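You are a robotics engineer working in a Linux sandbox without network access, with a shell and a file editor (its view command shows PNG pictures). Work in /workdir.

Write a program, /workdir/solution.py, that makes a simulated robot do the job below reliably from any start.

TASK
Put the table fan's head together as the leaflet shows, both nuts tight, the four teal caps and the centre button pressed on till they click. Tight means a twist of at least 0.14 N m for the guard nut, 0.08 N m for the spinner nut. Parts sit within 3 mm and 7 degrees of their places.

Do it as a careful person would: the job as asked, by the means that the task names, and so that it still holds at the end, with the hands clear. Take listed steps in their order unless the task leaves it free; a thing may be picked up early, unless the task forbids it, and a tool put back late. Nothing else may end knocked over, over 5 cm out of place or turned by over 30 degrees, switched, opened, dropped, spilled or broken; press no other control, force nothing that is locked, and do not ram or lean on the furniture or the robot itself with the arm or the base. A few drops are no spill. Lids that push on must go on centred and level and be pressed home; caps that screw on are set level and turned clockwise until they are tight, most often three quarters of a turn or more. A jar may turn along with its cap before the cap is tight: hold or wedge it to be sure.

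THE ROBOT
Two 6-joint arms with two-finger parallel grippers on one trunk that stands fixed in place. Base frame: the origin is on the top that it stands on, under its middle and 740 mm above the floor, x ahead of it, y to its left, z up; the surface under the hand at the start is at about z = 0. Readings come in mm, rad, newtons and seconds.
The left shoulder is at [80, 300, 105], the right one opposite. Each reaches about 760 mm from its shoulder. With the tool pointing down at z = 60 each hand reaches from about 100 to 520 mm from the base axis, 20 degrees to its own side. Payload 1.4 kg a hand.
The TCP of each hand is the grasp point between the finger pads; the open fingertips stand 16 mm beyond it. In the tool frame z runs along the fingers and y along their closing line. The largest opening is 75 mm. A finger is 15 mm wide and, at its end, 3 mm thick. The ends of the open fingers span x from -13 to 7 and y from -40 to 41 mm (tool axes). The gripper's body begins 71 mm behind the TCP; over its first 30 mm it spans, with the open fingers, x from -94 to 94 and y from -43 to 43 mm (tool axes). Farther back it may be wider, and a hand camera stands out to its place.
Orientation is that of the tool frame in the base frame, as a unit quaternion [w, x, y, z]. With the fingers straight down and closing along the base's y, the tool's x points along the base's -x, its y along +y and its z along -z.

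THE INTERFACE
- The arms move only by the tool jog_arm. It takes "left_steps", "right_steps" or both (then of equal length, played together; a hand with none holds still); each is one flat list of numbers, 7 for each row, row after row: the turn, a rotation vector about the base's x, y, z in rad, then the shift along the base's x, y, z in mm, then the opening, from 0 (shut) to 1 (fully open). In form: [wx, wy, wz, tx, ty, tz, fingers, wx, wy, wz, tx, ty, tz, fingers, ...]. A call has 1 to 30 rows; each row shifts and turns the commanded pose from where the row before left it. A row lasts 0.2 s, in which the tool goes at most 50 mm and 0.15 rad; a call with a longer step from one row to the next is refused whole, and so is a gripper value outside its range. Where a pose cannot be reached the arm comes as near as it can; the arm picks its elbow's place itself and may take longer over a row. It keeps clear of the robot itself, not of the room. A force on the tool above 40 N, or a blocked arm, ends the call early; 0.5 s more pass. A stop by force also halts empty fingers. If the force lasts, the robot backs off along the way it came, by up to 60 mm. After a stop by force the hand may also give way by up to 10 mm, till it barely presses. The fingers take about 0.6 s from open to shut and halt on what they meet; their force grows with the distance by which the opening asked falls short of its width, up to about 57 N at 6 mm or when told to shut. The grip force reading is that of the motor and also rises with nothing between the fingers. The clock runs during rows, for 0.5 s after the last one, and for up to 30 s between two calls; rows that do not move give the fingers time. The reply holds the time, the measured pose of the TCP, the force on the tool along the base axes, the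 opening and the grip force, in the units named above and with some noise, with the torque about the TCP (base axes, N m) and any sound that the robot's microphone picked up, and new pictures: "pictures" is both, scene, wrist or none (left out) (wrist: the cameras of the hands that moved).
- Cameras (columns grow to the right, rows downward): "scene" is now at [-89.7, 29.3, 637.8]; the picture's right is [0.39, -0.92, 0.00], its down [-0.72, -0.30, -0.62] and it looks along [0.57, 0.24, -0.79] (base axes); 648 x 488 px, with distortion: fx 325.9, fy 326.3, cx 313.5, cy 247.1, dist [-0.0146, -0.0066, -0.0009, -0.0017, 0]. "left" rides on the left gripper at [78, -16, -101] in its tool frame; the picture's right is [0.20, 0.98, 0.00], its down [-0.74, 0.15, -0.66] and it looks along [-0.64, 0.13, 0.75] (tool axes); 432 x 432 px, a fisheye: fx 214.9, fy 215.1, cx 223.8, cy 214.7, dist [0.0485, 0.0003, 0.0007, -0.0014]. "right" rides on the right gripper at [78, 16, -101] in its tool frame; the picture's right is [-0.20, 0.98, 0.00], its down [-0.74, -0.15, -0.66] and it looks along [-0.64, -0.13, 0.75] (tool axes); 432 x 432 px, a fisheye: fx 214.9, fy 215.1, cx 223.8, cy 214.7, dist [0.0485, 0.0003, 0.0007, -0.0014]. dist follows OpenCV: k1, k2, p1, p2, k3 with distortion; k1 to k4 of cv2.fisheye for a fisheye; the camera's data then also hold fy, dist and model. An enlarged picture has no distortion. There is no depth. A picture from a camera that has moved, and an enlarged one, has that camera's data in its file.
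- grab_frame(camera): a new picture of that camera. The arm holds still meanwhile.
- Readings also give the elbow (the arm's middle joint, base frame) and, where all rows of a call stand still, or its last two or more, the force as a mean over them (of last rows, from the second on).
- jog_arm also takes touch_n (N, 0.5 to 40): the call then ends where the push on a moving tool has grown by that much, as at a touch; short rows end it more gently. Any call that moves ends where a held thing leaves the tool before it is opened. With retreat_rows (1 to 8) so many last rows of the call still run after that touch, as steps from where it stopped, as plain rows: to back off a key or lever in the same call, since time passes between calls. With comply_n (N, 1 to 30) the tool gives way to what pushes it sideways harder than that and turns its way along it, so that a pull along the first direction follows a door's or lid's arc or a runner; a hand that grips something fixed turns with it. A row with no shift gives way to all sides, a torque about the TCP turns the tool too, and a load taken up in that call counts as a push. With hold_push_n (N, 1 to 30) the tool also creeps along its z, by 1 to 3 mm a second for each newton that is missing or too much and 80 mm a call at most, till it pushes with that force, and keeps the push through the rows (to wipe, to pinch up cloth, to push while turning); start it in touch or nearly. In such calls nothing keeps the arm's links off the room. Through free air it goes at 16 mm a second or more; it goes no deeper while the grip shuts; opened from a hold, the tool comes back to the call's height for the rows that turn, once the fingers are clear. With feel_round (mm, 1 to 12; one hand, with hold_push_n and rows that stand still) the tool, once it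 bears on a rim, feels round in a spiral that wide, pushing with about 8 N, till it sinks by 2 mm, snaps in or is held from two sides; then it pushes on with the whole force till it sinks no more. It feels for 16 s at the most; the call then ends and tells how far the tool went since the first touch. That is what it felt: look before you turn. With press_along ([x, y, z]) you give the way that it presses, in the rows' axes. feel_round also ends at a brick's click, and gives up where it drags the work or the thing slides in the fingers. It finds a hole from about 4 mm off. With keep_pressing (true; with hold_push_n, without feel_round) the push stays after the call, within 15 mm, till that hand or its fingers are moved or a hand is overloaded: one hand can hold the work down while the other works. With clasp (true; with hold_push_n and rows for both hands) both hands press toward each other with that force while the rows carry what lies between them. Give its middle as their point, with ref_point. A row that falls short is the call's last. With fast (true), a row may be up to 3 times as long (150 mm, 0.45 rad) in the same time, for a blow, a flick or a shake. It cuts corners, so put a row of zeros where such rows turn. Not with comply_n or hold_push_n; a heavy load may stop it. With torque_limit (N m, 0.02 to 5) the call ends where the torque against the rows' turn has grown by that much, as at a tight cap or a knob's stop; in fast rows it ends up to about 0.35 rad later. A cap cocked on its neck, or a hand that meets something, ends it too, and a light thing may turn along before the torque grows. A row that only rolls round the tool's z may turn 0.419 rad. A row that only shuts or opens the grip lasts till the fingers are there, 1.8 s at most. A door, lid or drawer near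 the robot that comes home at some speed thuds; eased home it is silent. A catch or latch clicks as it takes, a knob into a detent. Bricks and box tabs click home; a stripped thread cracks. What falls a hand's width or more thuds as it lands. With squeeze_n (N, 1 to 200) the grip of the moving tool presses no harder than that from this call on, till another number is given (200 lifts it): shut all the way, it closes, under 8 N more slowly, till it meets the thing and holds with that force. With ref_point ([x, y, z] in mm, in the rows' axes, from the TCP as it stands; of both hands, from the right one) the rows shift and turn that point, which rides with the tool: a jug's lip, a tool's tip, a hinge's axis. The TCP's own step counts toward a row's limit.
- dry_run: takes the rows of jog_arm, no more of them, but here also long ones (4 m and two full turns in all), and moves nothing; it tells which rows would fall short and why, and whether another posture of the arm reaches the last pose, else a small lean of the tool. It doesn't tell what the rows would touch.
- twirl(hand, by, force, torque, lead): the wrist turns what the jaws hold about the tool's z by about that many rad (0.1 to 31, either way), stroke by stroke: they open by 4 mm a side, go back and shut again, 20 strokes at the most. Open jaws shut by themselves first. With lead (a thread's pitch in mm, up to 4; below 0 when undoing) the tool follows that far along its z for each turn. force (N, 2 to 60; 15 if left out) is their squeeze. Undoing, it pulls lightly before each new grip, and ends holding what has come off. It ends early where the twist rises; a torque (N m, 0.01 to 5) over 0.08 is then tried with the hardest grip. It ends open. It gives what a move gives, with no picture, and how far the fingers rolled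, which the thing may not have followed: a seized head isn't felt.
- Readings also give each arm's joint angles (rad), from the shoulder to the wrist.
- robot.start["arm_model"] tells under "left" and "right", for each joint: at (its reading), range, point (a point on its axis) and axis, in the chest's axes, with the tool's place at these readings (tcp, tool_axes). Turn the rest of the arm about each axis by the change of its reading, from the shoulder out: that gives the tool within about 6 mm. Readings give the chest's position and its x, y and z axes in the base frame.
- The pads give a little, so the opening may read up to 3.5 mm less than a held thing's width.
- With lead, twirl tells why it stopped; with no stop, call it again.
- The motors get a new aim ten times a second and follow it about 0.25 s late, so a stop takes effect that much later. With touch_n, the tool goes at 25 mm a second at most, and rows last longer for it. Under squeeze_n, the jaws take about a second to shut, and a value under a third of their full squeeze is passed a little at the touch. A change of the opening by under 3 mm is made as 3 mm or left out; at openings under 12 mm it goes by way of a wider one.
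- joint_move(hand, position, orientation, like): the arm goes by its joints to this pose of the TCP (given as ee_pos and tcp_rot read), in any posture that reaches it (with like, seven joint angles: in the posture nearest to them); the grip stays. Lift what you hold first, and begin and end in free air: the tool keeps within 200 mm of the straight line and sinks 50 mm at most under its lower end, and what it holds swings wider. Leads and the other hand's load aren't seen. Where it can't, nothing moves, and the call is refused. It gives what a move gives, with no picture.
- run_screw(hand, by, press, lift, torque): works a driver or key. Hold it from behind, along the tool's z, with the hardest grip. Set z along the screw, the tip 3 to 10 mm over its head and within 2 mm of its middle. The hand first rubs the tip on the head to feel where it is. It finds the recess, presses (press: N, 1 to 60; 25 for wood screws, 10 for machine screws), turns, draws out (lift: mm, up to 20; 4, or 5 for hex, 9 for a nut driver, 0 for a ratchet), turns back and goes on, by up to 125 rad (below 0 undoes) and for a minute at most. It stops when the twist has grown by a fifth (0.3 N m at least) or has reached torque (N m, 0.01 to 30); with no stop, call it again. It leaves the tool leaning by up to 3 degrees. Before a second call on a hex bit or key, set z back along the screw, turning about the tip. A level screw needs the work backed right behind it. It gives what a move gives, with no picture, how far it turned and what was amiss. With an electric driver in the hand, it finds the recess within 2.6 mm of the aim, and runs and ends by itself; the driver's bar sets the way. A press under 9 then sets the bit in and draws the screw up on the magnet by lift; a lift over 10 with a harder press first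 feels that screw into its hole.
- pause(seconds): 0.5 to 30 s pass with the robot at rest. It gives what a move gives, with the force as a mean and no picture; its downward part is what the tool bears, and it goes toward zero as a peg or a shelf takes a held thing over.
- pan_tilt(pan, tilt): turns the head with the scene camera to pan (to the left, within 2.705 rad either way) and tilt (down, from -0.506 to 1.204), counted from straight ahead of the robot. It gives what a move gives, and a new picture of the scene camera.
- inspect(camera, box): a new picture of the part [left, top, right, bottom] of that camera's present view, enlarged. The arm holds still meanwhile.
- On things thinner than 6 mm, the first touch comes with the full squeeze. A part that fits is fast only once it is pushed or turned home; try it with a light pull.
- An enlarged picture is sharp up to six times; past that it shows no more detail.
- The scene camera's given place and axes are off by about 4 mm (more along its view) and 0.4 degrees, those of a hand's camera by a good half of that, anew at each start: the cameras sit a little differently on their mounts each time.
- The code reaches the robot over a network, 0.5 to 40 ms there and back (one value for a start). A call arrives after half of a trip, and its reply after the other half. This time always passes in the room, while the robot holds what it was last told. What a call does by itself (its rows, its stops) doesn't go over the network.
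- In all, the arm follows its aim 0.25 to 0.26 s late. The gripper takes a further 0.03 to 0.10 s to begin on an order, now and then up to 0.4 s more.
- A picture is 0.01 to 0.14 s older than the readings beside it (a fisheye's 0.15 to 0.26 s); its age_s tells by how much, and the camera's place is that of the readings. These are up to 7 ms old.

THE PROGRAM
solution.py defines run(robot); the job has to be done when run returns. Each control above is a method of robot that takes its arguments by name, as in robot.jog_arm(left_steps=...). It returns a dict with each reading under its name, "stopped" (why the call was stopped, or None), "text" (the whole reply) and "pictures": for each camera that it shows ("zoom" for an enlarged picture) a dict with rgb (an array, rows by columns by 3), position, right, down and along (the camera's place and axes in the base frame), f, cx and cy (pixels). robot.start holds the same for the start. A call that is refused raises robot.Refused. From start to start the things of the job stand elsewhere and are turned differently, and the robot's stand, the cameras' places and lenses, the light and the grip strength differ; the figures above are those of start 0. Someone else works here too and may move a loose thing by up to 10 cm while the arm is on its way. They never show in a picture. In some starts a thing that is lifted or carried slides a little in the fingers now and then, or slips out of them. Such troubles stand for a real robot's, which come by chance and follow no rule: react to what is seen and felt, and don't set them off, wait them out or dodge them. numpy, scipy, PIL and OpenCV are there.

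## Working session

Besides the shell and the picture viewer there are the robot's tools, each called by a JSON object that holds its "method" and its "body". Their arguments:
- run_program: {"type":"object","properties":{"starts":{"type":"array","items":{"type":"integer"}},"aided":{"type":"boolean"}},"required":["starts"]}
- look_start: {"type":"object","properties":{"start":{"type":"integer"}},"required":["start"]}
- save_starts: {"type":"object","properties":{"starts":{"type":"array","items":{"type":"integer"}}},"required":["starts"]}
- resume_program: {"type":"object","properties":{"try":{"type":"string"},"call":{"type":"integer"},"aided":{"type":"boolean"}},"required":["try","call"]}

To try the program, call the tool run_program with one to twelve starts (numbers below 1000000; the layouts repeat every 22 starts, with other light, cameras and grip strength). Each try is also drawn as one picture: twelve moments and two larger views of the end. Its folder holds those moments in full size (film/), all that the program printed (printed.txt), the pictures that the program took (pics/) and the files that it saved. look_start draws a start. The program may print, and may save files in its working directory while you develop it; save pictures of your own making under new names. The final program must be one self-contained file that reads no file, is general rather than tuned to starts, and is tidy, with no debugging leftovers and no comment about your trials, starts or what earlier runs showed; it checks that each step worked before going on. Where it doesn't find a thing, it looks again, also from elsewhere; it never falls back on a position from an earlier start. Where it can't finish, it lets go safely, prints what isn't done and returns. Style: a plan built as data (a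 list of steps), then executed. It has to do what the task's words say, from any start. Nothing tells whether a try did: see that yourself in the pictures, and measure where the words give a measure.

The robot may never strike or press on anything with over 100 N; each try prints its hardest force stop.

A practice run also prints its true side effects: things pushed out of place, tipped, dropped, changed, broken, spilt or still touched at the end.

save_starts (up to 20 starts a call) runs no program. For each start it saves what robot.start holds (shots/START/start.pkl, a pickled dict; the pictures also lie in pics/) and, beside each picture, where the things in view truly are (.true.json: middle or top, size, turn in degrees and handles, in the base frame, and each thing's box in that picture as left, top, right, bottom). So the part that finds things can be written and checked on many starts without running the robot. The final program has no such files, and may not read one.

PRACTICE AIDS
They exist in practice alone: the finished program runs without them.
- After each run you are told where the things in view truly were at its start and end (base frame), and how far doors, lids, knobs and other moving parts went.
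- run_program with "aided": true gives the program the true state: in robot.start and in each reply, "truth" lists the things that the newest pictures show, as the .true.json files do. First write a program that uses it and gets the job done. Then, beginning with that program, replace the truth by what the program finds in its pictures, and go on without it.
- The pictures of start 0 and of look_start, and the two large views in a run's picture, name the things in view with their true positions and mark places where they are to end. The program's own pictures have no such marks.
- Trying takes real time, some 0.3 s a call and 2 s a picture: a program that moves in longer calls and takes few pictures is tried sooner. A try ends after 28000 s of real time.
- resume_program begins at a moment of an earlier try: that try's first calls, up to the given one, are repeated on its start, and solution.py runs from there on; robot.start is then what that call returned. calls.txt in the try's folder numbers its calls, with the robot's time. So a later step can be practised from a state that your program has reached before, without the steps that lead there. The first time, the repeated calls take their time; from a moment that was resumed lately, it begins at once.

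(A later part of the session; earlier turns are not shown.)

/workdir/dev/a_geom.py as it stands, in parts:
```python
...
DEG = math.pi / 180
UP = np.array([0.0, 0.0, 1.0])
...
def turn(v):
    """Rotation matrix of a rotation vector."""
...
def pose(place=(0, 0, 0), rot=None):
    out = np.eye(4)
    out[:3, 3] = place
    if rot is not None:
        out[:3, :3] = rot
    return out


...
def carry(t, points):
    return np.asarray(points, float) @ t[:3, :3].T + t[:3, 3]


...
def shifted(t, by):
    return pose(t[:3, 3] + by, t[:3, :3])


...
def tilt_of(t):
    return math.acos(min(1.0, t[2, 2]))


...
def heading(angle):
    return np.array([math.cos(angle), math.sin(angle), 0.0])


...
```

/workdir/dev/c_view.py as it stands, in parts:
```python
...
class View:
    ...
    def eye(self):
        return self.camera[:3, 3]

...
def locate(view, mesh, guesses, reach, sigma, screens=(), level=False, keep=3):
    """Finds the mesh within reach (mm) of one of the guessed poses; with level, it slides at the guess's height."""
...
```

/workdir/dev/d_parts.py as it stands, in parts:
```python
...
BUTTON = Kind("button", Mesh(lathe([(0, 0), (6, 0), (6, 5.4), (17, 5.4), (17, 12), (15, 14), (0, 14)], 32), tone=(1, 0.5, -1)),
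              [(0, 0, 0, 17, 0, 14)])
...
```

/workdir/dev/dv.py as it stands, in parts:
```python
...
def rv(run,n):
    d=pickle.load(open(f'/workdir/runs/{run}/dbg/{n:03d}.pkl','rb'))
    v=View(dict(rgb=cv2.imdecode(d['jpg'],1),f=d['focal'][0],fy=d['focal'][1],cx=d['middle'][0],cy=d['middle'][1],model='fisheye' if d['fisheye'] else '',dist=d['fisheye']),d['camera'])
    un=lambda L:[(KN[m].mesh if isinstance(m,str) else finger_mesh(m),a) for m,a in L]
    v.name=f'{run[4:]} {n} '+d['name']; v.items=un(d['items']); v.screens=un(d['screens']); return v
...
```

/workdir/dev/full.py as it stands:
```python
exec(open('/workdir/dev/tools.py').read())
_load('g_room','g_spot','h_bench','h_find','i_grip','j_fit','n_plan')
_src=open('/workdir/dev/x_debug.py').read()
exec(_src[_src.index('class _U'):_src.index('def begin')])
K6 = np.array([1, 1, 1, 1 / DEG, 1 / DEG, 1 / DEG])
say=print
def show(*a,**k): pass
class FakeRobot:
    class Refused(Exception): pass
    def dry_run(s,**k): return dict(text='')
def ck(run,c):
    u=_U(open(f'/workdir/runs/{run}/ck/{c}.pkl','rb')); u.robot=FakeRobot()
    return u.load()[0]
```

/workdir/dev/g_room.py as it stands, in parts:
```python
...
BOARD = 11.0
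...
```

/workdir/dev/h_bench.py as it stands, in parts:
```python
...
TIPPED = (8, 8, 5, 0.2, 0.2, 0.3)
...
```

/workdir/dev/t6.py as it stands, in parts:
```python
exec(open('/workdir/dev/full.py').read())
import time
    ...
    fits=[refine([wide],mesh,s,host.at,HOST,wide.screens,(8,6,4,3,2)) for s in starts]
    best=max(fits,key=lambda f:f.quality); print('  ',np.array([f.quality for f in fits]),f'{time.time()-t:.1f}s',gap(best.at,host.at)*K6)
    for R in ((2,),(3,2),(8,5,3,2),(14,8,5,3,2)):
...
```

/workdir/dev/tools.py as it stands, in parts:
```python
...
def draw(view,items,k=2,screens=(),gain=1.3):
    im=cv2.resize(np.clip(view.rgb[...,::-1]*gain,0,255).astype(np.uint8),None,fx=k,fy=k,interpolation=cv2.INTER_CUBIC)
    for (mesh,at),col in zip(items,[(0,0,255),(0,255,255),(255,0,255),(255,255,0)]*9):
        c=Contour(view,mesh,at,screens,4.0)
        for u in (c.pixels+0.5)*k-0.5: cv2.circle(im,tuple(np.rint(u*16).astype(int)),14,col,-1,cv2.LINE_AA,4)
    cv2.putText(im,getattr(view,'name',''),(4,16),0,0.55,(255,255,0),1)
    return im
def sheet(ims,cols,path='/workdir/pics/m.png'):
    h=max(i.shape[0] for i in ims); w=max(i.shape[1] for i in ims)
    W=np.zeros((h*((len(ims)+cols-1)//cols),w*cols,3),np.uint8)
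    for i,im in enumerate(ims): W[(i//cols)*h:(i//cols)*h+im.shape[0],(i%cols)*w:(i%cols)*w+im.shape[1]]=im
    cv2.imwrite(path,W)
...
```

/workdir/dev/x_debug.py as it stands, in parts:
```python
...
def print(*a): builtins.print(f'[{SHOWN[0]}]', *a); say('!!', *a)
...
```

```bash
cd /workdir/dev; cat a_geom.py b_mesh.py c_view.py
```

```text
"""Puts the head of a table fan together with the left arm and its hand camera.

Lengths are in mm and angles in rad; a pose is a 4 x 4 matrix.
"""
import contextlib
import itertools
import math

import cv2
import numpy as np
from scipy.spatial.transform import Rotation

DEG = math.pi / 180
UP = np.array([0.0, 0.0, 1.0])


# ---------------------------------------------------------------- geometry

def skew(v):
    return np.array([[0, -v[2], v[1]], [v[2], 0, -v[0]], [-v[1], v[0], 0]], float)


def turn(v):
    """Rotation matrix of a rotation vector."""
    angle = math.sqrt(v[0] ** 2 + v[1] ** 2 + v[2] ** 2)
    if angle < 1e-12:
        return np.eye(3)
    k = skew(v) / angle
    return np.eye(3) + math.sin(angle) * k + (1 - math.cos(angle)) * k @ k


def turn_of(rot):
    """Rotation vector of a rotation matrix."""
    v = np.array([rot[2, 1] - rot[1, 2], rot[0, 2] - rot[2, 0], rot[1, 0] - rot[0, 1]]) / 2
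    sin, cos = np.linalg.norm(v), (rot[0, 0] + rot[1, 1] + rot[2, 2] - 1) / 2
    if cos < -0.9:
        return Rotation.from_matrix(rot[:3, :3]).as_rotvec()
    return v if sin < 1e-9 else v * math.atan2(sin, cos) / sin


def pose(place=(0, 0, 0), rot=None):
    out = np.eye(4)
    out[:3, 3] = place
    if rot is not None:
        out[:3, :3] = rot
    return out


def upright(place, yaw=0.0):
    return pose(place, turn([0, 0, yaw]))


def inverse(t):
    return pose(-t[:3, :3].T @ t[:3, 3], t[:3, :3].T)


def carry(t, points):
    return np.asarray(points, float) @ t[:3, :3].T + t[:3, 3]


def nudged(t, step):
    """The pose shifted by step[:3] and turned about its own origin by step[3:], in outer axes."""
    return pose(t[:3, 3] + step[:3], turn(step[3:]) @ t[:3, :3])


def shifted(t, by):
    return pose(t[:3, 3] + by, t[:3, :3])


def gap(a, b):
    """The step that nudges pose b to pose a."""
    return np.r_[a[:3, 3] - b[:3, 3], turn_of(a[:3, :3] @ b[:3, :3].T)]


def yaw_of(t):
    return math.atan2(t[1, 0] - t[0, 1], t[0, 0] + t[1, 1])


def tilt_of(t):
    return math.acos(min(1.0, t[2, 2]))


def wrap(angle, period=2 * math.pi):
    return (angle + period / 2) % period - period / 2


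def heading(angle):
    return np.array([math.cos(angle), math.sin(angle), 0.0])


def leaning(azimuth, lean):
    """Tool axes with a level closing line and the fingers leaning from straight down toward the azimuth."""
    return turn([0, 0, azimuth]) @ turn([0, -lean, 0]) @ np.diag([-1.0, 1.0, -1.0])



def rotation_of(axes):
    """The rotation nearest to the one whose x, y and z axes are listed."""
    return Rotation.from_matrix(np.array(axes, float).T).as_matrix()

# ---------------------------------------------------------------- shapes

class Mesh:
    """Skins of quads, each stretched over a stack of rings that run anticlockwise.

    tone is the way in which the thing's colour mostly differs from what lies behind it.
    """

    def __init__(self, *stacks, tone=(0, 0, 0)):
        self.tone = np.array(tone, float)
        points, quads, edges, count, faces = [], [], [], 0, 0
        for rings in stacks:
            rings = np.asarray(rings, float)
            m, n = rings.shape[:2]
            at = count + np.arange(m * n).reshape(m, n)
            face = faces + np.arange((m - 1) * n).reshape(m - 1, n)
            after, before = np.roll(at, -1, 1), np.roll(face, 1, 1)
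            quads.append(np.stack([at[:-1], after[:-1], after[1:], at[1:]], -1).reshape(-1, 4))
            edges.append(np.stack([at[:-1], at[1:], before, face], -1).reshape(-1, 4))
            edges.append(np.stack([at[1:-1], after[1:-1], face[:-1], face[1:]], -1).reshape(-1, 4))
            if np.allclose(rings[0], rings[-1]):
                edges.append(np.stack([at[0], after[0], face[-1], face[0]], -1))
            points.append(rings.reshape(-1, 3))
            count, faces = count + m * n, faces + face.size
        self.points, self.quads, self.edges = np.vstack(points), np.vstack(quads), np.vstack(edges)
        corner = self.points[self.quads]
        normal = np.cross(corner[:, 2] - corner[:, 0], corner[:, 3] - corner[:, 1])
        self.normals = normal / np.maximum(np.linalg.norm(normal, axis=1, keepdims=True), 1e-9)
        self.sharp = (self.normals[self.edges[:, 2]] * self.normals[self.edges[:, 3]]).sum(1) < 0.85

    def facing(self, eye):
        return ((eye - self.points[self.quads[:, 0]]) * self.normals).sum(1) > 1e-6

    def contour(self, eye, spacing):
        """Samples on the outlines and creases that face the eye: both ends, the share between, an outline's way out."""
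        front = self.facing(eye)
        a, b = front[self.edges[:, 2]], front[self.edges[:, 3]]
        drawn = (a != b) | (a & self.sharp)
        ends = self.edges[drawn, :2]
        out = (self.normals[self.edges[drawn, 2:]].sum(1) * (a != b)[drawn, None])
        ray = self.points[ends] - eye
        ray /= np.linalg.norm(ray, axis=2, keepdims=True)
        run = np.r_[0, np.cumsum(np.linalg.norm(ray[:, 1] - ray[:, 0], axis=1))]
        marks = np.arange(spacing / 2, run[-1], spacing)
        k = np.searchsorted(run, marks) - 1
        return ends[k], (marks - run[k]) / (run[k + 1] - run[k]), out[k]

    def hides(self, eye, points, slack=0.4):
        """Which of the points lie behind this mesh."""
        front = self.facing(eye)
        corner, normal = self.points[self.quads[front]] - eye, self.normals[front]
        ray = (points - eye).astype(np.float32)
        inside = np.ones((len(ray), len(corner)), bool)
        for k in range(4):
            inside &= ray @ np.cross(corner[:, k], corner[:, k - 1]).T.astype(np.float32) >= 0
        i, j = np.nonzero(inside)
        share = (corner[j, 0] * normal[j]).sum(1) / np.minimum((ray[i] * normal[j]).sum(1), -1e-9)
        hidden = np.zeros(len(ray), bool)
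        hidden[i[(1 - share) * np.linalg.norm(ray[i], axis=1) > slack]] = True
        return hidden


def lathe(profile, sides=24, at=(0, 0), phase=0.0):
    """Rings of a round body; the profile (radius, height) runs from the foot outward and up."""
    angle = phase + np.arange(sides) * 2 * math.pi / sides
    return [np.c_[at[0] + r * np.cos(angle), at[1] + r * np.sin(angle), np.full(sides, z)] for r, z in profile]


def square(profile, corner=0.0, steps=1):
    """Rings of a square body with the profile (half width, height) and rounded corners."""
    rings, widest = [], max(half for half, _ in profile)
    for half, z in profile:
        radius = max(0.0, corner - (widest - half))
        angle = np.array([(k + (j / (steps - 1) if steps > 1 else 0.5)) * math.pi / 2
                          for k in range(4) for j in range(steps)])
        sign = np.repeat([[1, 1], [-1, 1], [-1, -1], [1, -1]], steps, 0)
        rings.append(np.c_[sign * (half - radius) + radius * np.c_[np.cos(angle), np.sin(angle)], np.full(len(angle), z)])
    return rings


def lobed(profile, lobes=10, sides=60):
    """Rings of a knurled body with the profile (radius, depth of the grooves, height)."""
    angle = np.arange(sides) * 2 * math.pi / sides
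    groove = (1 - np.cos(lobes * angle)) / 2
    return [np.c_[(r - depth * groove) * np.cos(angle), (r - depth * groove) * np.sin(angle), np.full(sides, z)]
            for r, depth, z in profile]

# ---------------------------------------------------------------- pictures

class View:
    """A picture with its lens and the camera's pose."""

    def __init__(self, picture, camera):
        self.rgb, self.camera = np.asarray(picture["rgb"]), camera
        self.focal = np.array([picture["f"], picture.get("fy", picture["f"])], float)
        self.middle = np.array([picture["cx"], picture["cy"]], float)
        self.fisheye = list(picture["dist"]) if picture.get("model") == "fisheye" else None
        self.size = np.array(self.rgb.shape[1::-1])
        self._slopes, self.edge_maps = None, {}

    @property
    def eye(self):
        return self.camera[:3, 3]

    def pixels(self, points):
        local = (np.asarray(points, float) - self.eye) @ self.camera[:3, :3]
        flat, depth = local[..., :2], local[..., 2:]
        if self.fisheye is None:
            return self.middle + self.focal * flat / np.maximum(depth, 1e-3)
        off = np.maximum(np.linalg.norm(flat, axis=-1, keepdims=True), 1e-9)
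        return self.middle + self.focal * flat / off * self._bent(np.minimum(np.arctan2(off, depth), 1.6))

    def _bent(self, angle):
        return angle * (1 + sum(k * angle ** (2 * i + 2) for i, k in enumerate(self.fisheye)))

    def rays(self, pixels):
        flat = (np.asarray(pixels, float) - self.middle) / self.focal
        off = np.maximum(np.linalg.norm(flat, axis=-1, keepdims=True), 1e-9)
        table = np.linspace(0, 1.6, 400)
        angle = np.arctan(off) if self.fisheye is None else np.interp(off, self._bent(table), table)
        return np.concatenate([flat / off * np.sin(angle), np.cos(angle)], -1) @ self.camera[:3, :3].T

    def on_level(self, pixels, z):
        ray = self.rays(pixels)
        return self.eye + ray * (z - self.eye[2]) / np.minimum(ray[..., 2:], -1e-3)

    def shows(self, pixels, border=3):
        inside = ((pixels >= border) & (pixels <= self.size - 1 - border)).all(-1)
        if self.fisheye is not None:
            inside &= np.linalg.norm(pixels - self.middle, axis=-1) < 1.08 * self.focal[0]
        return inside

    def scale(self, point):
        """Pixels per mm at the point."""
        ray = point - self.eye
        a = np.cross(ray, self.camera[:3, 1])
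        b = np.cross(ray, a)
        u = self.pixels([point, point + a / np.linalg.norm(a), point + b / np.linalg.norm(b)])
        return math.sqrt(abs(np.linalg.det(u[1:] - u[0])))

    @property
    def slopes(self):
        """Slopes of the colours along the columns and the rows, and a gain that lifts those in dark places."""
        if self._slopes is None:
            level = cv2.GaussianBlur(self.rgb.astype(np.float32), (0, 0), 0.9)
            light = cv2.GaussianBlur(level.mean(2), (0, 0), 2.0) + 6
            gain = 25 / (light * np.percentile(light, 60))
            self._slopes = [cv2.Sobel(level, cv2.CV_32F, *order, ksize=3) / 8 for order in ((1, 0), (0, 1))] + [gain]
        return self._slopes


def sample(image, pixels):
    pixels = np.asarray(pixels, np.float32)
    return cv2.remap(image, pixels[..., 0], pixels[..., 1], cv2.INTER_LINEAR)


class Contour:
    """The visible edges of a posed mesh in a view, as samples with their normals in the picture."""

    def __init__(self, view, mesh, at, screens=(), pitch=5.0):
        eye = carry(inverse(at), view.eye)
        middle = mesh.points.mean(0)
        spacing = pitch / view.scale(carry(at, middle)) / np.linalg.norm(middle - eye)
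        ends, share, out = mesh.contour(eye, spacing)
        a, b = mesh.points[ends[:, 0]], mesh.points[ends[:, 1]]
        local = a + (b - a) * share[:, None]
        world = carry(at, local)
        pixels = view.pixels(world)
        keep = view.shows(pixels)
        keep[keep] = ~mesh.hides(eye, local[keep])
        for other, there in screens:
            back = inverse(there)
            keep[keep] = ~other.hides(carry(back, view.eye), carry(back, world[keep]), -1.0)
        along = view.pixels(carry(at, local + (b - a) * 0.01)) - pixels
        along /= np.maximum(np.linalg.norm(along, axis=1, keepdims=True), 1e-12)
        normals = along @ [[0, 1], [-1, 0]]
        outward = np.sign(((view.pixels(carry(at, local + out * 0.01)) - pixels) * normals).sum(1))
        self.ends, self.share, self.local, self.pixels = ends[keep], share[keep], local[keep], pixels[keep]
        self.normals = (normals * np.where(outward < 0, -1, 1)[:, None])[keep]
        self.outline, self.tone = (out.any(1) & mesh.tone.any())[keep], mesh.tone

    def __len__(self):
        return len(self.pixels)


def edge_strength(across, along):
    """How clear an edge is, 0 to 1, from the squared slopes across and along it."""
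    power = np.maximum(across - 2.5 * along, 0)
    return power / (power + 0.06)


def nearest_edges(view, contour, reach):
    """For each sample the offset along its normal to the likeliest edge, and how clear that is."""
    offsets = np.arange(-reach - 0.5, reach + 0.6, 0.5)
    n = contour.normals[:, None]
    spots = contour.pixels[:, None] + n * offsets[:, None]
    gx, gy, gain = (sample(slope, spots) for slope in view.slopes)
    change = gx * n[..., :1] + gy * n[..., 1:]
    across = (change ** 2).sum(-1)
    along = ((gy * n[..., :1] - gx * n[..., 1:]) ** 2).sum(-1)
    peak = (across[:, 1:-1] >= across[:, :-2]) & (across[:, 1:-1] > across[:, 2:])
    fitting = np.where(contour.outline[:, None] & (change @ contour.tone > 0), 0.3, 1.0)
    clear = (edge_strength(across * gain, along * gain) * fitting)[:, 1:-1] * peak
    best = np.argmax(clear * np.exp(-(offsets[1:-1] / reach) ** 2), 1)
    row = np.arange(len(best))
    before, top, after = (np.sqrt(across[row, best + k]) for k in range(3))
    fine = np.clip(0.5 * (before - after) / np.minimum(before - 2 * top + after, -1e-9), -0.5, 0.5)
    return offsets[best + 1] + 0.5 * fine, clear[row, best]


def best_shift(view, contour, reach):
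    """The shift of the contour in the picture, within reach, that lays it on the most edges, and its score."""
    step = max(1, int(round(reach / 14)))
    span, margin = int(reach // step), 14 * step + 8
    key = (step, tuple(contour.tone))
    if key not in view.edge_maps:
        gx, gy, gain = view.slopes
        xx, xy, yy = ((a * b).sum(-1) * gain for a, b in ((gx, gx), (gx, gy), (gy, gy)))
        tx, ty = gx @ contour.tone, gy @ contour.tone
        maps = {}
        for kind in range(12):
            c, s = math.cos(kind * math.pi / 12), math.sin(kind * math.pi / 12)
            across = c * c * xx + 2 * c * s * xy + s * s * yy
            clear = edge_strength(across, xx + yy - across)
            rising = c * tx + s * ty > 0
            for name, share in (((kind, False), 1.0), ((kind, True), 1 - 0.7 * rising), ((kind + 12, True), 0.3 + 0.7 * rising)):
                wide = cv2.dilate((clear * share).astype(np.float32), np.ones((step | 1, step | 1), np.uint8))
                maps[name] = np.pad(cv2.GaussianBlur(wide, (0, 0), 0.6 * step), margin)
            maps[kind + 12, False] = maps[kind, False]
        view.edge_maps[key] = maps
    kinds = np.rint(np.arctan2(contour.normals[:, 1], contour.normals[:, 0]) * 12 / math.pi).astype(int) % 24
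    corners = np.rint(contour.pixels).astype(int) + margin - span * step
    wide = 2 * span * step + 1
    score = np.zeros((2 * span + 1,) * 2, np.float32)
    for kind, outline, (x, y) in zip(kinds, contour.outline, corners):
        score += view.edge_maps[key][kind, bool(outline)][y:y + wide:step, x:x + wide:step]
    y, x = np.unravel_index(np.argmax(score), score.shape)
    return np.array([x - span, y - span]) * step, score[y, x] / (len(contour) + 10)


class Fit:
    """A pose found in pictures: its information matrix and the share of the contour that lies on edges."""

    def __init__(self, at, information, quality, count):
        self.at, self.information, self.quality, self.count = at, information, quality, count


def refine(views, mesh, at, prior, sigma, screens=(), reaches=(6, 4, 2.5, 2)):
    """Lays the mesh on the edges of the views; sigma says how far the pose may lie from the prior one."""
    stiff = np.diag(1 / np.asarray(sigma, float) ** 2)
    information, quality, count = np.zeros((6, 6)), 0.0, 0
    for reach in reaches:
        found = []
        for view in views:
            contour = Contour(view, mesh, at, screens)
            if len(contour) > 3:
                offset, clear = nearest_edges(view, contour, reach)
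                found.append((view, contour, (contour.pixels * contour.normals).sum(1) + offset, clear))
        if not found:
            break
        clear = np.concatenate([f[3] for f in found])

        def misses(t):
            return np.concatenate([(v.pixels(carry(t, c.local)) * c.normals).sum(1) - aim for v, c, aim, _ in found])

        miss = misses(at)
        tiny = np.diag([1e-2] * 3 + [1e-4] * 3)
        slope = np.stack([(misses(nudged(at, d)) - miss) / d.max() for d in tiny], 1)
        for width in (1.0, 0.7, 0.5, 0.4):
            weight = clear / (1 + (miss / (width * reach)) ** 2) ** 2
            information = slope.T @ (slope * weight[:, None]) / 4
            step = np.linalg.solve(information + stiff, stiff @ gap(prior, at) - slope.T @ (weight * miss) / 4)
            at = nudged(at, step)
            miss = misses(at)
        quality, count = float(np.mean((clear > 0.25) & (np.abs(miss) < 1.2))), len(miss)
    return Fit(at, information, quality, count)


def slide(view, mesh, at, reach, screens, level):
    """The pose moved across the view, by up to reach pixels, onto the most edges, and its score."""
    contour = Contour(view, mesh, at, screens, 7.0)
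    if len(contour) < 8:
        return at, 0.0
    shift, score = best_shift(view, contour, reach)
    point = carry(at, contour.local.mean(0))
    pixel = view.pixels(point) + shift
    if level:
        return shifted(at, view.on_level(pixel, point[2]) - point), score
    ray = (point - view.eye) / np.linalg.norm(point - view.eye)
    swing = turn(np.cross(ray, view.rays(pixel)))
    return pose(view.eye - swing @ view.eye, swing) @ at, score


def locate(view, mesh, guesses, reach, sigma, screens=(), level=False, keep=3):
    """Finds the mesh within reach (mm) of one of the guessed poses; with level, it slides at the guess's height."""
    span = int(np.clip(reach * view.scale(carry(guesses[0], mesh.points.mean(0))), 3, 110))
    starts = []
    for guess in guesses:
        at, score = slide(view, mesh, guess, span, screens, level)
        if span > 24:
            at, score = slide(view, mesh, at, 22, screens, level)
        starts.append((score, at, guess))
    starts.sort(key=lambda start: -start[0])
    fits = [refine([view], mesh, at, guess, sigma, screens, (8, 6, 4, 3, 2)) for _, at, guess in starts[:keep]]
    return max(fits, key=lambda fit: fit.quality)



def by_wires(view, kind, fit, sigma, screens, wires=28, steps=48):
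    """The fit of a guard, turned to where its wires show as light lines."""
    pitch = 2 * math.pi / wires
    circle = np.array([heading(angle) for angle in np.arange(wires * steps) * pitch / steps])
    pixels = view.pixels(carry(fit.at, [radius * circle + height * UP for radius, height in kind.wire]))
    white = sample(cv2.GaussianBlur(view.rgb.min(2).astype(np.float32), (0, 0), 0.8), pixels)
    ridge = white - np.maximum(np.roll(white, steps // 4, 1), np.roll(white, -steps // 4, 1))
    score = (np.clip(ridge, -40, 40) * view.shows(pixels)).reshape(-1, steps).mean(0)
    score = sum(np.roll(score, k) * (4 - abs(k)) / 16 for k in range(-3, 4))
    if score.max() - np.median(score) < 4.5:
        return fit
    starts = [fit.at @ upright((0, 0, 0), (np.argmax(score) / steps - 0.5 + k) * pitch) for k in (0, -1, 1)]
    fits = [refine([view], kind.mesh, at, at, (*sigma[:5], 0.002), screens, (6, 4, 3, 2)) for at in starts]
    return max(fits, key=lambda found: found.quality + 0.02 * (found is fits[0]))
```

```bash
cd /workdir/runs; for d in 03[0-9]_* 04[0-9]_*; do if [ -f $d/log.txt ]; then grep -H -E '!!.*(between the fingers|was stopped|slid in)' $d/log.txt | cut -c1-200; fi; done; grep -c . /dev/null; grep -H -E ' tipped' 04*/log.txt | cut -c1-160
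```

```text
032_start2/log.txt:[72] !! take the hand clear: the arm was stopped: stopped in row 14 (left hand): the held thing left the tool
038_start12/log.txt:[211] !! put the front guard on: the arm was stopped: stopped in row 6 (left hand): the held thing left the tool
038_start15/log.txt:[56] !! put the rear guard on: the rear guard has slid in the fingers
038_start18/log.txt:[158] !! tighten the spinner nut: the arm was stopped: stopped in row 3 (left hand): the held thing left the tool
038_start18/log.txt:[162] !! tighten the spinner nut: the arm was stopped: stopped in row 3 (left hand): the held thing left the tool
038_start18/log.txt:[166] !! tighten the spinner nut: the arm was stopped: stopped in row 3 (left hand): the held thing left the tool
038_start19/log.txt:[196] !! tighten the spinner nut: the arm was stopped: stopped in row 3 (left hand): the held thing left the tool
038_start2/log.txt:[181] !! start the spinner nut: the arm was stopped: stopped in row 17 (left hand): the arm was blocked
038_start2/log.txt:[181] !! start the spinner nut: the arm was stopped: stopped in row 11 (left hand): the held thing left the tool
038_start4/log.txt:[191] !! tighten the spinner nut: the arm was stopped: stopped in row 3 (left hand): the held thing left the tool
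038_start4/log.txt:[195] !! tighten the spinner nut: the arm was stopped: stopped in row 2 (left hand): the held thing left the tool
038_start4/log.txt:[199] !! tighten the spinner nut: the arm was stopped: stopped in row 3 (left hand): the held thing left the tool
038_start4/log.txt:[203] !! tighten the spinner nut: the arm was stopped: stopped in row 3 (left hand): the held thing left the tool
038_start8/log.txt:[120] !! tighten the guard nut: the arm was stopped: stopped in row 3 (left hand): the held thing left the tool
038_start8/log.txt:[181] !! put the front guard on: the arm was stopped: stopped in row 7 (left hand): the held thing left the tool
038_start9/log.txt:[186] !! tighten the spinner nut: the arm was stopped: stopped in row 2 (left hand): the held thing left the tool
046_start0/log.txt:[199] !! press cap 1 on: the arm was stopped: stopped in row 9 (left hand): the arm was blocked (hand on something outside)
046_start0/log.txt:[201] !! press cap 1 on: the arm was stopped: stopped in row 7 (left hand): the arm was blocked (hand on something outside)
046_start10/log.txt:[205] !! press cap 1 on: the arm was stopped: stopped in row 6 (left hand): the arm was blocked (hand on something outside)
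046_start12/log.txt:[57] !! put the rear guard on: the arm was stopped: stopped in row 5 (left hand): the held thing left the tool
046_start12/log.txt:[185] !! put the front guard on: the arm was stopped: stopped in row 4 (left hand): the held thing left the tool
046_start12/log.txt:[217] !! press cap 1 on: the arm was stopped: stopped in row 7 (left hand): the arm was blocked (hand on something outside)
046_start15/log.txt:[183] !! press cap 1 on: the arm was stopped: stopped in row 6 (left hand): the arm was blocked (hand on something outside)
046_start15/log.txt:[194] !! press cap 1 on: the arm was stopped: stopped in row 7 (left hand): the arm was blocked (hand on something outside)
046_start15/log.txt:[195] !! press cap 1 on: the arm was stopped: stopped in row 6 (left hand): the arm was blocked (hand on something outside)
046_start16/log.txt:[137] !! start the spinner nut: the arm was stopped: stopped in row 10 (left hand): the held thing left the tool
046_start16/log.txt:[202] !! press cap 1 on: the arm was stopped: stopped in row 6 (left hand): the arm was blocked (hand on something outside)
046_start17/log.txt:[182] !! press cap 1 on: the arm was stopped: stopped in row 7 (left hand): the arm was blocked (hand on something outside)
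046_start17/log.txt:[216] !! press cap 3 on: the arm was stopped: stopped in row 7 (left hand): the arm was blocked (hand on something outside)
046_start17/log.txt:[217] !! press cap 3 on: the arm was stopped: stopped in row 7 (left hand): the arm was blocked (hand on something outside)
046_start17/log.txt:[218] !! press cap 3 on: the arm was stopped: stopped in row 7 (left hand): the arm was blocked (hand on something outside)
046_start17/log.txt:[219] !! press cap 3 on: the arm was stopped: stopped in row 8 (left hand): the arm was blocked
046_start17/log.txt:[220] !! press cap 3 on: the arm was stopped: stopped in row 7 (left hand): the arm was blocked (hand on something outside)
046_start17/log.txt:[221] !! press cap 3 on: the arm was stopped: stopped in row 8 (left hand): the arm was blocked (hand on something outside)
046_start3/log.txt:[196] !! press cap 1 on: the arm was stopped: stopped in row 6 (left hand): the arm was blocked (hand on something outside)
046_start3/log.txt:[197] !! press cap 1 on: the arm was stopped: stopped in row 7 (left hand): the arm was blocked (hand on something outside)
046_start3/log.txt:[199] !! press cap 1 on: the arm was stopped: stopped in row 6 (left hand): the arm was blocked (hand on something outside)
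046_start7/log.txt:[229] !! press cap 3 on: the arm was stopped: stopped in row 7 (left hand): the arm was blocked (hand on something outside)
046_start7/log.txt:[230] !! press cap 3 on: the arm was stopped: stopped in row 7 (left hand): the arm was blocked (hand on something outside)
046_start7/log.txt:[231] !! press cap 3 on: the arm was stopped: stopped in row 8 (left hand): the arm was blocked (hand on something outside)
046_start7/log.txt:[232] !! press cap 3 on: the arm was stopped: stopped in row 7 (left hand): the arm was blocked (hand on something outside)
046_start7/log.txt:[233] !! press cap 3 on: the arm was stopped: stopped in row 8 (left hand): the arm was blocked
046_start7/log.txt:[234] !! press cap 3 on: the arm was stopped: stopped in row 7 (left hand): the arm was blocked (hand on something outside)
046_start8/log.txt:[184] !! press cap 1 on: the arm was stopped: stopped in row 6 (left hand): the arm was blocked (hand on something outside)
047_start31/log.txt:[224] !! press the centre button on: the arm was stopped: stopped in row 14 (left hand): the held thing left the tool
048_start28/log.txt:[148] !! put the propeller on: the arm was stopped: stopped in row 20 (left hand): the held thing left the tool
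048_start45/log.txt:[56] !! put the rear guard on: the arm was stopped: stopped in row 8 (left hand): the held thing left the tool
048_start48/log.txt:[171] !! put the front guard on: the arm was stopped: stopped in row 4 (left hand): the held thing left the tool
048_start53/log.txt:[244] !! press the centre button on: the arm was stopped: stopped in row 18 (left hand): the held thing left the tool
0
046_start13/log.txt:[46]  tipped 0.97 191 [196.31 314.77 6.95] 46.24209831935293
047_start13/log.txt:[46]  tipped 0.94 192 [197.96 314.54 7.33] 46.11713167145889
047_start13/log.txt:[255]  tipped 0.93 266 [197.79 317.33 1.71] 21.84943469541811
```

```bash
cd /workdir/runs; grep -n -v 'stops so far' 048_start53/log.txt | sed -n '/== press the centre/,$p' | cut -c1-190 | head -70; cat /workdir/dev/dv.py; cat /workdir/dev/tools.py
```

```text
447:[241] == press the centre button on call 827 t1246 wall2110 cpu148
448:[241] way button merit 35.2 [28.08 33.00] elbow 2.67 z 7.5
449:[242]  lying button 0.95 248 [221.80 294.52 9.45] [1.48 0.00 -0.86 0.06 -0.52 -2.52]
450:[243]  lying button 0.94 327 [222.13 294.50 9.50] [0.33 -0.02 0.05 0.09 -0.45 -1.48]
451:[243]  down t1258 tip [222.16 294.27 16.98] az28.0 lean32.9 w48.1 g0.0 F [0.20 0.30 0.20] M [-0.01 -0.01 0.01]
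452:[243]  shut t1259 tip [223.15 293.90 18.08] az27.9 lean32.8 w32.5 g21.8 F [-0.15 0.19 0.02] M [0.02 -0.02 0.01]
453:[244]  held 0.90 [0.18 -1.10 0.38 -1.83 -1.23 -0.04] 32.5
454:[244] bring [-24.33 32.60] [0.44 0.52 1.05 0.99 1.62 0.01]
455:[244]    >> ['heard: thud', 'stopped in row 18 (left hand): the held thing left the tool; the commanded pose is now the measured one']
456:[244] !! press the centre button on: the arm was stopped: stopped in row 18 (left hand): the held thing left the tool
457:[244] == press the centre button on call 847 t1266 wall2133 cpu149
458:[245] spot button 0.87 [386.00 198.00 11.00]
459:[246]  lying button 0.60 260 [388.82 197.37 8.79] [2.82 -0.63 -2.21 -0.04 0.04 3.08]
460:[246] way button merit 36.0 [-17.32 33.00] elbow 2.24 z 7.5
461:[247]  lying button 0.61 242 [390.54 198.81 7.47] [1.72 1.45 -1.32 -0.03 -0.11 1.29]
462:[248]  lying button 0.58 328 [390.37 197.67 7.40] [-0.17 -1.15 -0.07 0.02 -0.25 0.58]
463:[248]  down t1290 tip [390.11 198.11 14.51] az-17.4 lean32.9 w48.0 g0.1 F [0.30 -0.80 -0.70] M [0.00 -0.03 0.02]
464:[248]  shut t1292 tip [389.91 198.08 15.37] az-17.3 lean32.9 w32.5 g22.5 F [-0.42 0.01 -0.15] M [0.03 0.02 0.00]
465:[249]  held 0.55 [2.02 0.48 -0.51 1.65 0.21 0.05] 32.5
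466:[249] bring [-24.33 33.60] [0.42 0.48 1.11 0.95 1.56 0.03]
467:[251]  held 0.48 [-0.82 0.27 0.98 -0.43 -1.50 -0.06] 32.5
468:[252]  host 0.63 [0.27 0.36 -0.02 -0.14 0.07 0.78]
469:[252]  miss [-0.72 -0.79 9.41 -0.07 -1.83 0.00]
470:[254]  held 0.49 [1.08 -0.29 -1.17 0.58 1.40 0.02] 32.5
471:[255]  host 0.67 [0.31 0.28 -0.14 -0.17 0.10 0.31]
472:[255]  miss [0.76 -0.49 2.79 0.43 1.27 -0.00]
473:[257]  held 0.49 [0.49 0.16 -0.12 0.28 -0.34 0.37] 32.7
474:[258]  host 0.61 [0.26 -0.28 -0.06 -0.18 -0.03 0.30]
475:[258]  miss [0.60 1.21 6.15 0.23 -0.71 0.00]
476:[260]  held 0.52 [-0.23 -0.08 0.11 -0.17 -0.03 0.54] 32.7
477:[261]  host 0.62 [-0.00 -0.34 -0.39 -0.15 0.11 0.00]
478:[261]  miss [-0.15 0.08 3.46 -0.12 -0.10 0.00]
479:[263]  held 0.50 [-0.86 -0.11 0.41 -0.70 0.33 -1.95] 32.7
480:[264]  host 0.56 [0.14 -0.37 -0.15 -0.21 -0.02 0.11]
481:[264]  over [-0.10 -0.85 1.08] yaw -2.9 t1326 tip [500.28 99.59 152.78] az-24.4 lean33.3 w32.7 g22.5 F [0.40 -0.50 0.20] M [0.01 0.03 0.00]
482:[264]  push 7.0 t1330 tip [499.74 99.85 150.67] az-24.2 lean32.8 w32.7 g22.5 F [-0.39 -0.10 7.30] M [0.10 -0.03 -0.01]
483:[264]  push 9.0 t1332 tip [499.45 99.55 150.05] az-24.1 lean33.2 w32.7 g23.4 F [-0.08 -0.02 10.12] M [0.03 -0.02 -0.02]
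484:[264]  push 11.0 t1334 tip [498.92 99.51 148.94] az-24.2 lean33.0 w32.7 g22.4 F [-0.67 0.72 11.80] M [0.06 -0.05 -0.03]
485:[264]  push 13.0 t1336 tip [497.74 99.84 148.15] az-24.2 lean32.7 w32.7 g22.8 F [-0.84 0.80 14.75] M [0.00 -0.06 0.02]
486:[264]  push 15.0 t1337 tip [497.42 99.78 147.36] az-24.2 lean32.6 w32.7 g22.7 F [-0.93 0.73 16.79] M [0.02 -0.05 -0.02]
487:[264]  push 17.0 t1339 tip [496.83 99.99 146.17] az-24.2 lean32.6 w32.7 g23.1 F [-1.07 0.70 19.08] M [0.01 -0.06 0.01]
488:[264]  push 19.0 t1341 tip [496.43 101.11 143.67] az-23.9 lean32.3 w32.7 g23.0 F [-1.25 0.71 20.37] M [-0.03 -0.05 0.02]
489:[264]  push 21.0 t1342 tip [496.39 100.30 138.25] az-23.9 lean32.0 w32.5 g22.5 F [-1.12 0.48 22.99] M [-0.01 -0.08 0.00]
490:[264]  push 23.0 t1344 tip [496.57 100.40 136.13] az-23.9 lean32.4 w32.5 g22.2 F [-1.67 0.59 24.90] M [-0.03 -0.13 -0.02]
491:[264]  push 25.0 t1346 tip [496.24 100.67 135.22] az-23.9 lean32.8 w32.5 g22.5 F [-2.05 0.76 27.21] M [0.10 -0.08 0.05]
496:[264] !! press the centre button on: the button does not click
497:[264] == press the centre button on call 918 t1351 wall2284 cpu162
500:[264] aside button [502.36 98.97 144.53] [376.00 204.00 11.00]
501:[264] bring [-16.88 33.31] [0.29 -0.04 2.29 0.30 1.57 0.02]
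502:[264] detour [-3.35, -3.08, -2.14, -1.72, -1.83, -0.61, -0.53, -0.28]
505:[265]  held 0.52 [-0.50 0.29 2.93 1.50 1.70 -0.64] 32.5
509:[265]  put t1367 tip [370.35 204.57 15.81] az-16.1 lean35.2 w32.5 g22.1 F [0.30 -0.40 -0.40] M [-0.04 0.01 0.00]
511:[265]  open t1368 tip [370.33 204.65 15.82] az-16.1 lean35.2 w47.5 g0.0 F [-0.31 0.04 -0.23] M [0.00 0.01 -0.01]
513:[266]  lying button 0.57 269 [371.88 204.57 6.94] [-0.08 -0.02 -3.54 0.28 0.43 -1.30]
514:[266] way button merit 36.0 [-17.00 33.00] elbow 2.31 z 7.5
517:[267]  lying button 0.61 245 [370.68 205.55 7.35] [-1.21 0.98 0.41 -0.02 -0.17 0.90]
519:[268]  lying button 0.60 328 [371.20 205.65 7.26] [0.53 0.10 -0.09 0.04 -0.30 -0.11]
522:[268]  down t1378 tip [371.60 205.84 15.27] az-16.8 lean33.2 w47.5 g0.2 F [0.40 0.40 -0.10] M [0.00 -0.02 0.00]
524:[268]  shut t1380 tip [371.54 205.60 13.27] az-16.9 lean33.2 w32.5 g21.9 F [-0.03 -0.22 0.67] M [0.02 0.00 0.03]
526:[269]  held 0.54 [0.76 0.20 0.16 -0.06 -0.52 -0.25] 32.5
527:[269] bring [-24.33 32.71] [0.43 0.51 1.08 0.97 1.59 0.02]
530:[270]  held 0.53 [0.06 -0.01 0.00 -0.14 -0.03 -0.10] 32.5
531:[271]  host 0.66 [-0.16 0.12 -0.01 -0.07 -0.07 -0.03]
532:[271]  miss [0.86 0.24 7.11 0.03 0.22 -0.00]
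535:[272]  held 0.52 [-0.14 -0.00 0.06 -0.08 0.04 -0.33] 32.5
536:[273]  host 0.65 [0.17 -0.31 0.25 -0.34 -0.49 0.00]
537:[273]  miss [-0.06 0.36 1.68 0.11 0.66 -0.00]
541:[275]  held 0.54 [-0.20 0.10 0.10 0.08 0.05 -0.14] 32.5
542:[276]  host 0.56 [-0.66 -0.56 -0.07 -0.14 -0.01 -0.02]
543:[276]  over [-0.70 -0.08 2.22] yaw -3.7 t1399 tip [500.79 99.20 151.42] az-24.3 lean33.4 w32.5 g21.8 F [0.30 -0.30 1.40] M [0.01 0.05 0.01]
# usage: dv.py run cols scale numbers...   (a-b ranges allowed; run:number for others)
exec(open('/workdir/dev/tools.py').read())
KN={k.name:k for k in list(globals().values()) if isinstance(k,Kind)}
def rv(run,n):
    d=pickle.load(open(f'/workdir/runs/{run}/dbg/{n:03d}.pkl','rb'))
    v=View(dict(rgb=cv2.imdecode(d['jpg'],1),f=d['focal'][0],fy=d['focal'][1],cx=d['middle'][0],cy=d['middle'][1],model='fisheye' if d['fisheye'] else '',dist=d['fisheye']),d['camera'])
    un=lambda L:[(KN[m].mesh if isinstance(m,str) else finger_mesh(m),a) for m,a in L]
    v.name=f'{run[4:]} {n} '+d['name']; v.items=un(d['items']); v.screens=un(d['screens']); return v
if __name__=='__main__':
    run,cols,k=sys.argv[1],int(sys.argv[2]),float(sys.argv[3]); ims=[]
    for a in sys.argv[4:]:
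        if ':' in a: run,a=a.split(':')
        a=[int(x) for x in a.split('-')]
        for n in range(a[0],a[-1]+1):
            v=rv(run,n); ims.append(draw(v,v.items,k*432/max(v.size),v.screens))
    sheet(ims,cols)
import sys,json,glob,pickle,os
def _load(*names):
    for n in names: exec(compile(open(f'/workdir/dev/{n}.py').read(),n+'.py','exec'),globals())
_load('a_geom','b_mesh','c_view','d_parts','e_arm','f_hand')
np.set_printoptions(precision=2,suppress=True,linewidth=170)
def load_view(path):
    c=json.load(open(path[:-4]+'.json')); c['rgb']=cv2.imread(path)[...,::-1].copy()
    R=Rotation.from_matrix(np.array([c['right'],c['down'],c['along']]).T).as_matrix()
    v=View(c,pose(c['position'],R)); v.name=os.path.basename(path)[:-4]; return v
def draw(view,items,k=2,screens=(),gain=1.3):
    im=cv2.resize(np.clip(view.rgb[...,::-1]*gain,0,255).astype(np.uint8),None,fx=k,fy=k,interpolation=cv2.INTER_CUBIC)
    for (mesh,at),col in zip(items,[(0,0,255),(0,255,255),(255,0,255),(255,255,0)]*9):
        c=Contour(view,mesh,at,screens,4.0)
        for u in (c.pixels+0.5)*k-0.5: cv2.circle(im,tuple(np.rint(u*16).astype(int)),14,col,-1,cv2.LINE_AA,4)
    cv2.putText(im,getattr(view,'name',''),(4,16),0,0.55,(255,255,0),1)
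    return im
def sheet(ims,cols,path='/workdir/pics/m.png'):
    h=max(i.shape[0] for i in ims); w=max(i.shape[1] for i in ims)
    W=np.zeros((h*((len(ims)+cols-1)//cols),w*cols,3),np.uint8)
    for i,im in enumerate(ims): W[(i//cols)*h:(i//cols)*h+im.shape[0],(i%cols)*w:(i%cols)*w+im.shape[1]]=im
    cv2.imwrite(path,W)
def dimfit(views,ats,build,P,free,reaches=(8,6,4,3,2,2),sig=None):
    """joint fit of per-view poses and shape parameters"""
    P=dict(P); ats=list(ats); P0=dict(P); nf=len(free)
    for reach in reaches:
        mesh=build(P); F=[]
        for v,at in zip(views,ats):
            c=Contour(v,mesh,at,(),3.0); off,cl=nearest_edges(v,c,reach); F.append((c,(c.pixels*c.normals).sum(1)+off,cl))
        def miss(mesh,ats):
            out=[]
            for v,at,(c,aim,cl) in zip(views,ats,F):
                a,b=mesh.points[c.ends[:,0]],mesh.points[c.ends[:,1]]
                out.append((v.pixels(carry(at,a+(b-a)*c.share[:,None]))*c.normals).sum(1)-aim)
            return np.concatenate(out)
        cl=np.concatenate([f[2] for f in F]); m=miss(mesh,ats); J=[]
        for k in free:
            Q=dict(P);Q[k]+=1e-2; J.append((miss(build(Q),ats)-m)/1e-2)
        for i in range(len(ats)):
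            for d in np.diag([1e-2]*3+[1e-4]*3):
                A=list(ats);A[i]=nudged(A[i],d); J.append((miss(mesh,A)-m)/d.max())
        J=np.stack(J,1); x=np.zeros(J.shape[1]); S=np.r_[np.full(nf,1.0),np.tile(sig if sig is not None else [.01]*3+[100]*3,len(ats))]
        for wd in (1,.7,.5,.4):
            r=m+J@x; w=cl/(1+(r/(wd*reach))**2)**2; H=J.T@(J*w[:,None])+np.diag(S); x-=np.linalg.solve(H,J.T@(w*r)+S*x)
        for k,d in zip(free,x): P[k]+=d
        ats=[nudged(a,x[nf+6*i:nf+6*i+6]) for i,a in enumerate(ats)]
    r=m+J@x; sd=np.sqrt(np.diag(np.linalg.inv(H)))
    print('q',np.mean((cl>.25)&(abs(r)<1.2)).round(2),{k:f'{P[k]:.2f}±{s:.2f}' for k,s in zip(free,sd)})
    return P,ats
def as_view(c):
    R=Rotation.from_matrix(np.array([c['right'],c['down'],c['along']]).T).as_matrix()
    return View(c,pose(c['position'],R))
def dbg_view(path):
    d=pickle.load(open(path,'rb'))
    v=View(dict(rgb=d['rgb'],f=d['focal'][0],fy=d['focal'][1],cx=d['middle'][0],cy=d['middle'][1],model='fisheye' if d['fisheye'] else '',dist=d['fisheye']),d['camera'])
    v.name=os.path.basename(path)[:-4]+' '+d['name']; v.d=d; return v
```

```bash
cd /workdir/dev; cat > v1.py <<'EOF'
import sys; sys.argv=['x']
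exec(open('/workdir/dev/full.py').read())
src=open('/workdir/dev/dv.py').read(); exec(src[src.index('KN='):src.index("if __name__")])
import time
def lying(kind, middle, axes):
    at = pose(middle, axes) @ pose(-UP * kind.height / 2)
    return shifted(at, (BOARD - carry(at, kind.mesh.points)[:, 2].min()) * UP)
ims=[]
for n in (242,243,246,247,248,266):
    v=rv('048_start53',n); at=v.items[0][1]; kind=BUTTON; mid=carry(at,UP*7); mid=v.eye+(mid-v.eye)*(BOARD+7-v.eye[2])/(mid-v.eye)[2]
    t=time.time(); out=[]
    for tilt in (0,25,45,65,90,115,135,180):
        G=[lying(kind,mid,turn(heading(w)*tilt*DEG)) for w in np.arange(12 if tilt%180 else 1)*30*DEG]
        f=locate(v,kind.mesh,G,8,TIPPED,v.screens,True,2); out.append(f)
    print(n,f'{time.time()-t:.1f}s',[f'{tilt_of(f.at)/DEG:.0f}:{f.quality:.2f}' for f in out])
    f=max(out,key=lambda f:f.quality); print('   ',f.at[:3,3]); ims.append(draw(v,[(kind.mesh,f.at)],400/max(v.size),v.screens))
sheet(ims,3)
EOF
python v1.py
```

```text
242 0.7s ['1:0.93', '16:0.30', '32:0.15', '71:0.24', '92:0.26', '115:0.19', '130:0.24', '178:0.66']
    [221.89 294.59   9.39]
243 0.7s ['0:0.91', '21:0.22', '45:0.14', '63:0.12', '98:0.18', '116:0.21', '133:0.17', '179:0.48']
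    [222.13 294.49   9.51]
246 0.6s ['0:0.60', '21:0.50', '30:0.43', '64:0.38', '92:0.19', '120:0.41', '140:0.57', '179:0.91']
    [389.12 197.35  25.3 ]
247 0.6s ['0:0.63', '17:0.24', '45:0.18', '68:0.24', '94:0.21', '115:0.28', '130:0.22', '180:0.84']
    [390.68 198.79  24.73]
248 0.8s ['0:0.58', '26:0.17', '49:0.13', '64:0.19', '94:0.15', '114:0.19', '131:0.16', '180:0.84']
    [390.45 197.63  24.71]
266 0.7s ['1:0.61', '20:0.12', '46:0.18', '62:0.17', '97:0.21', '114:0.21', '127:0.17', '180:0.82']
    [371.3  204.7   25.12]
```

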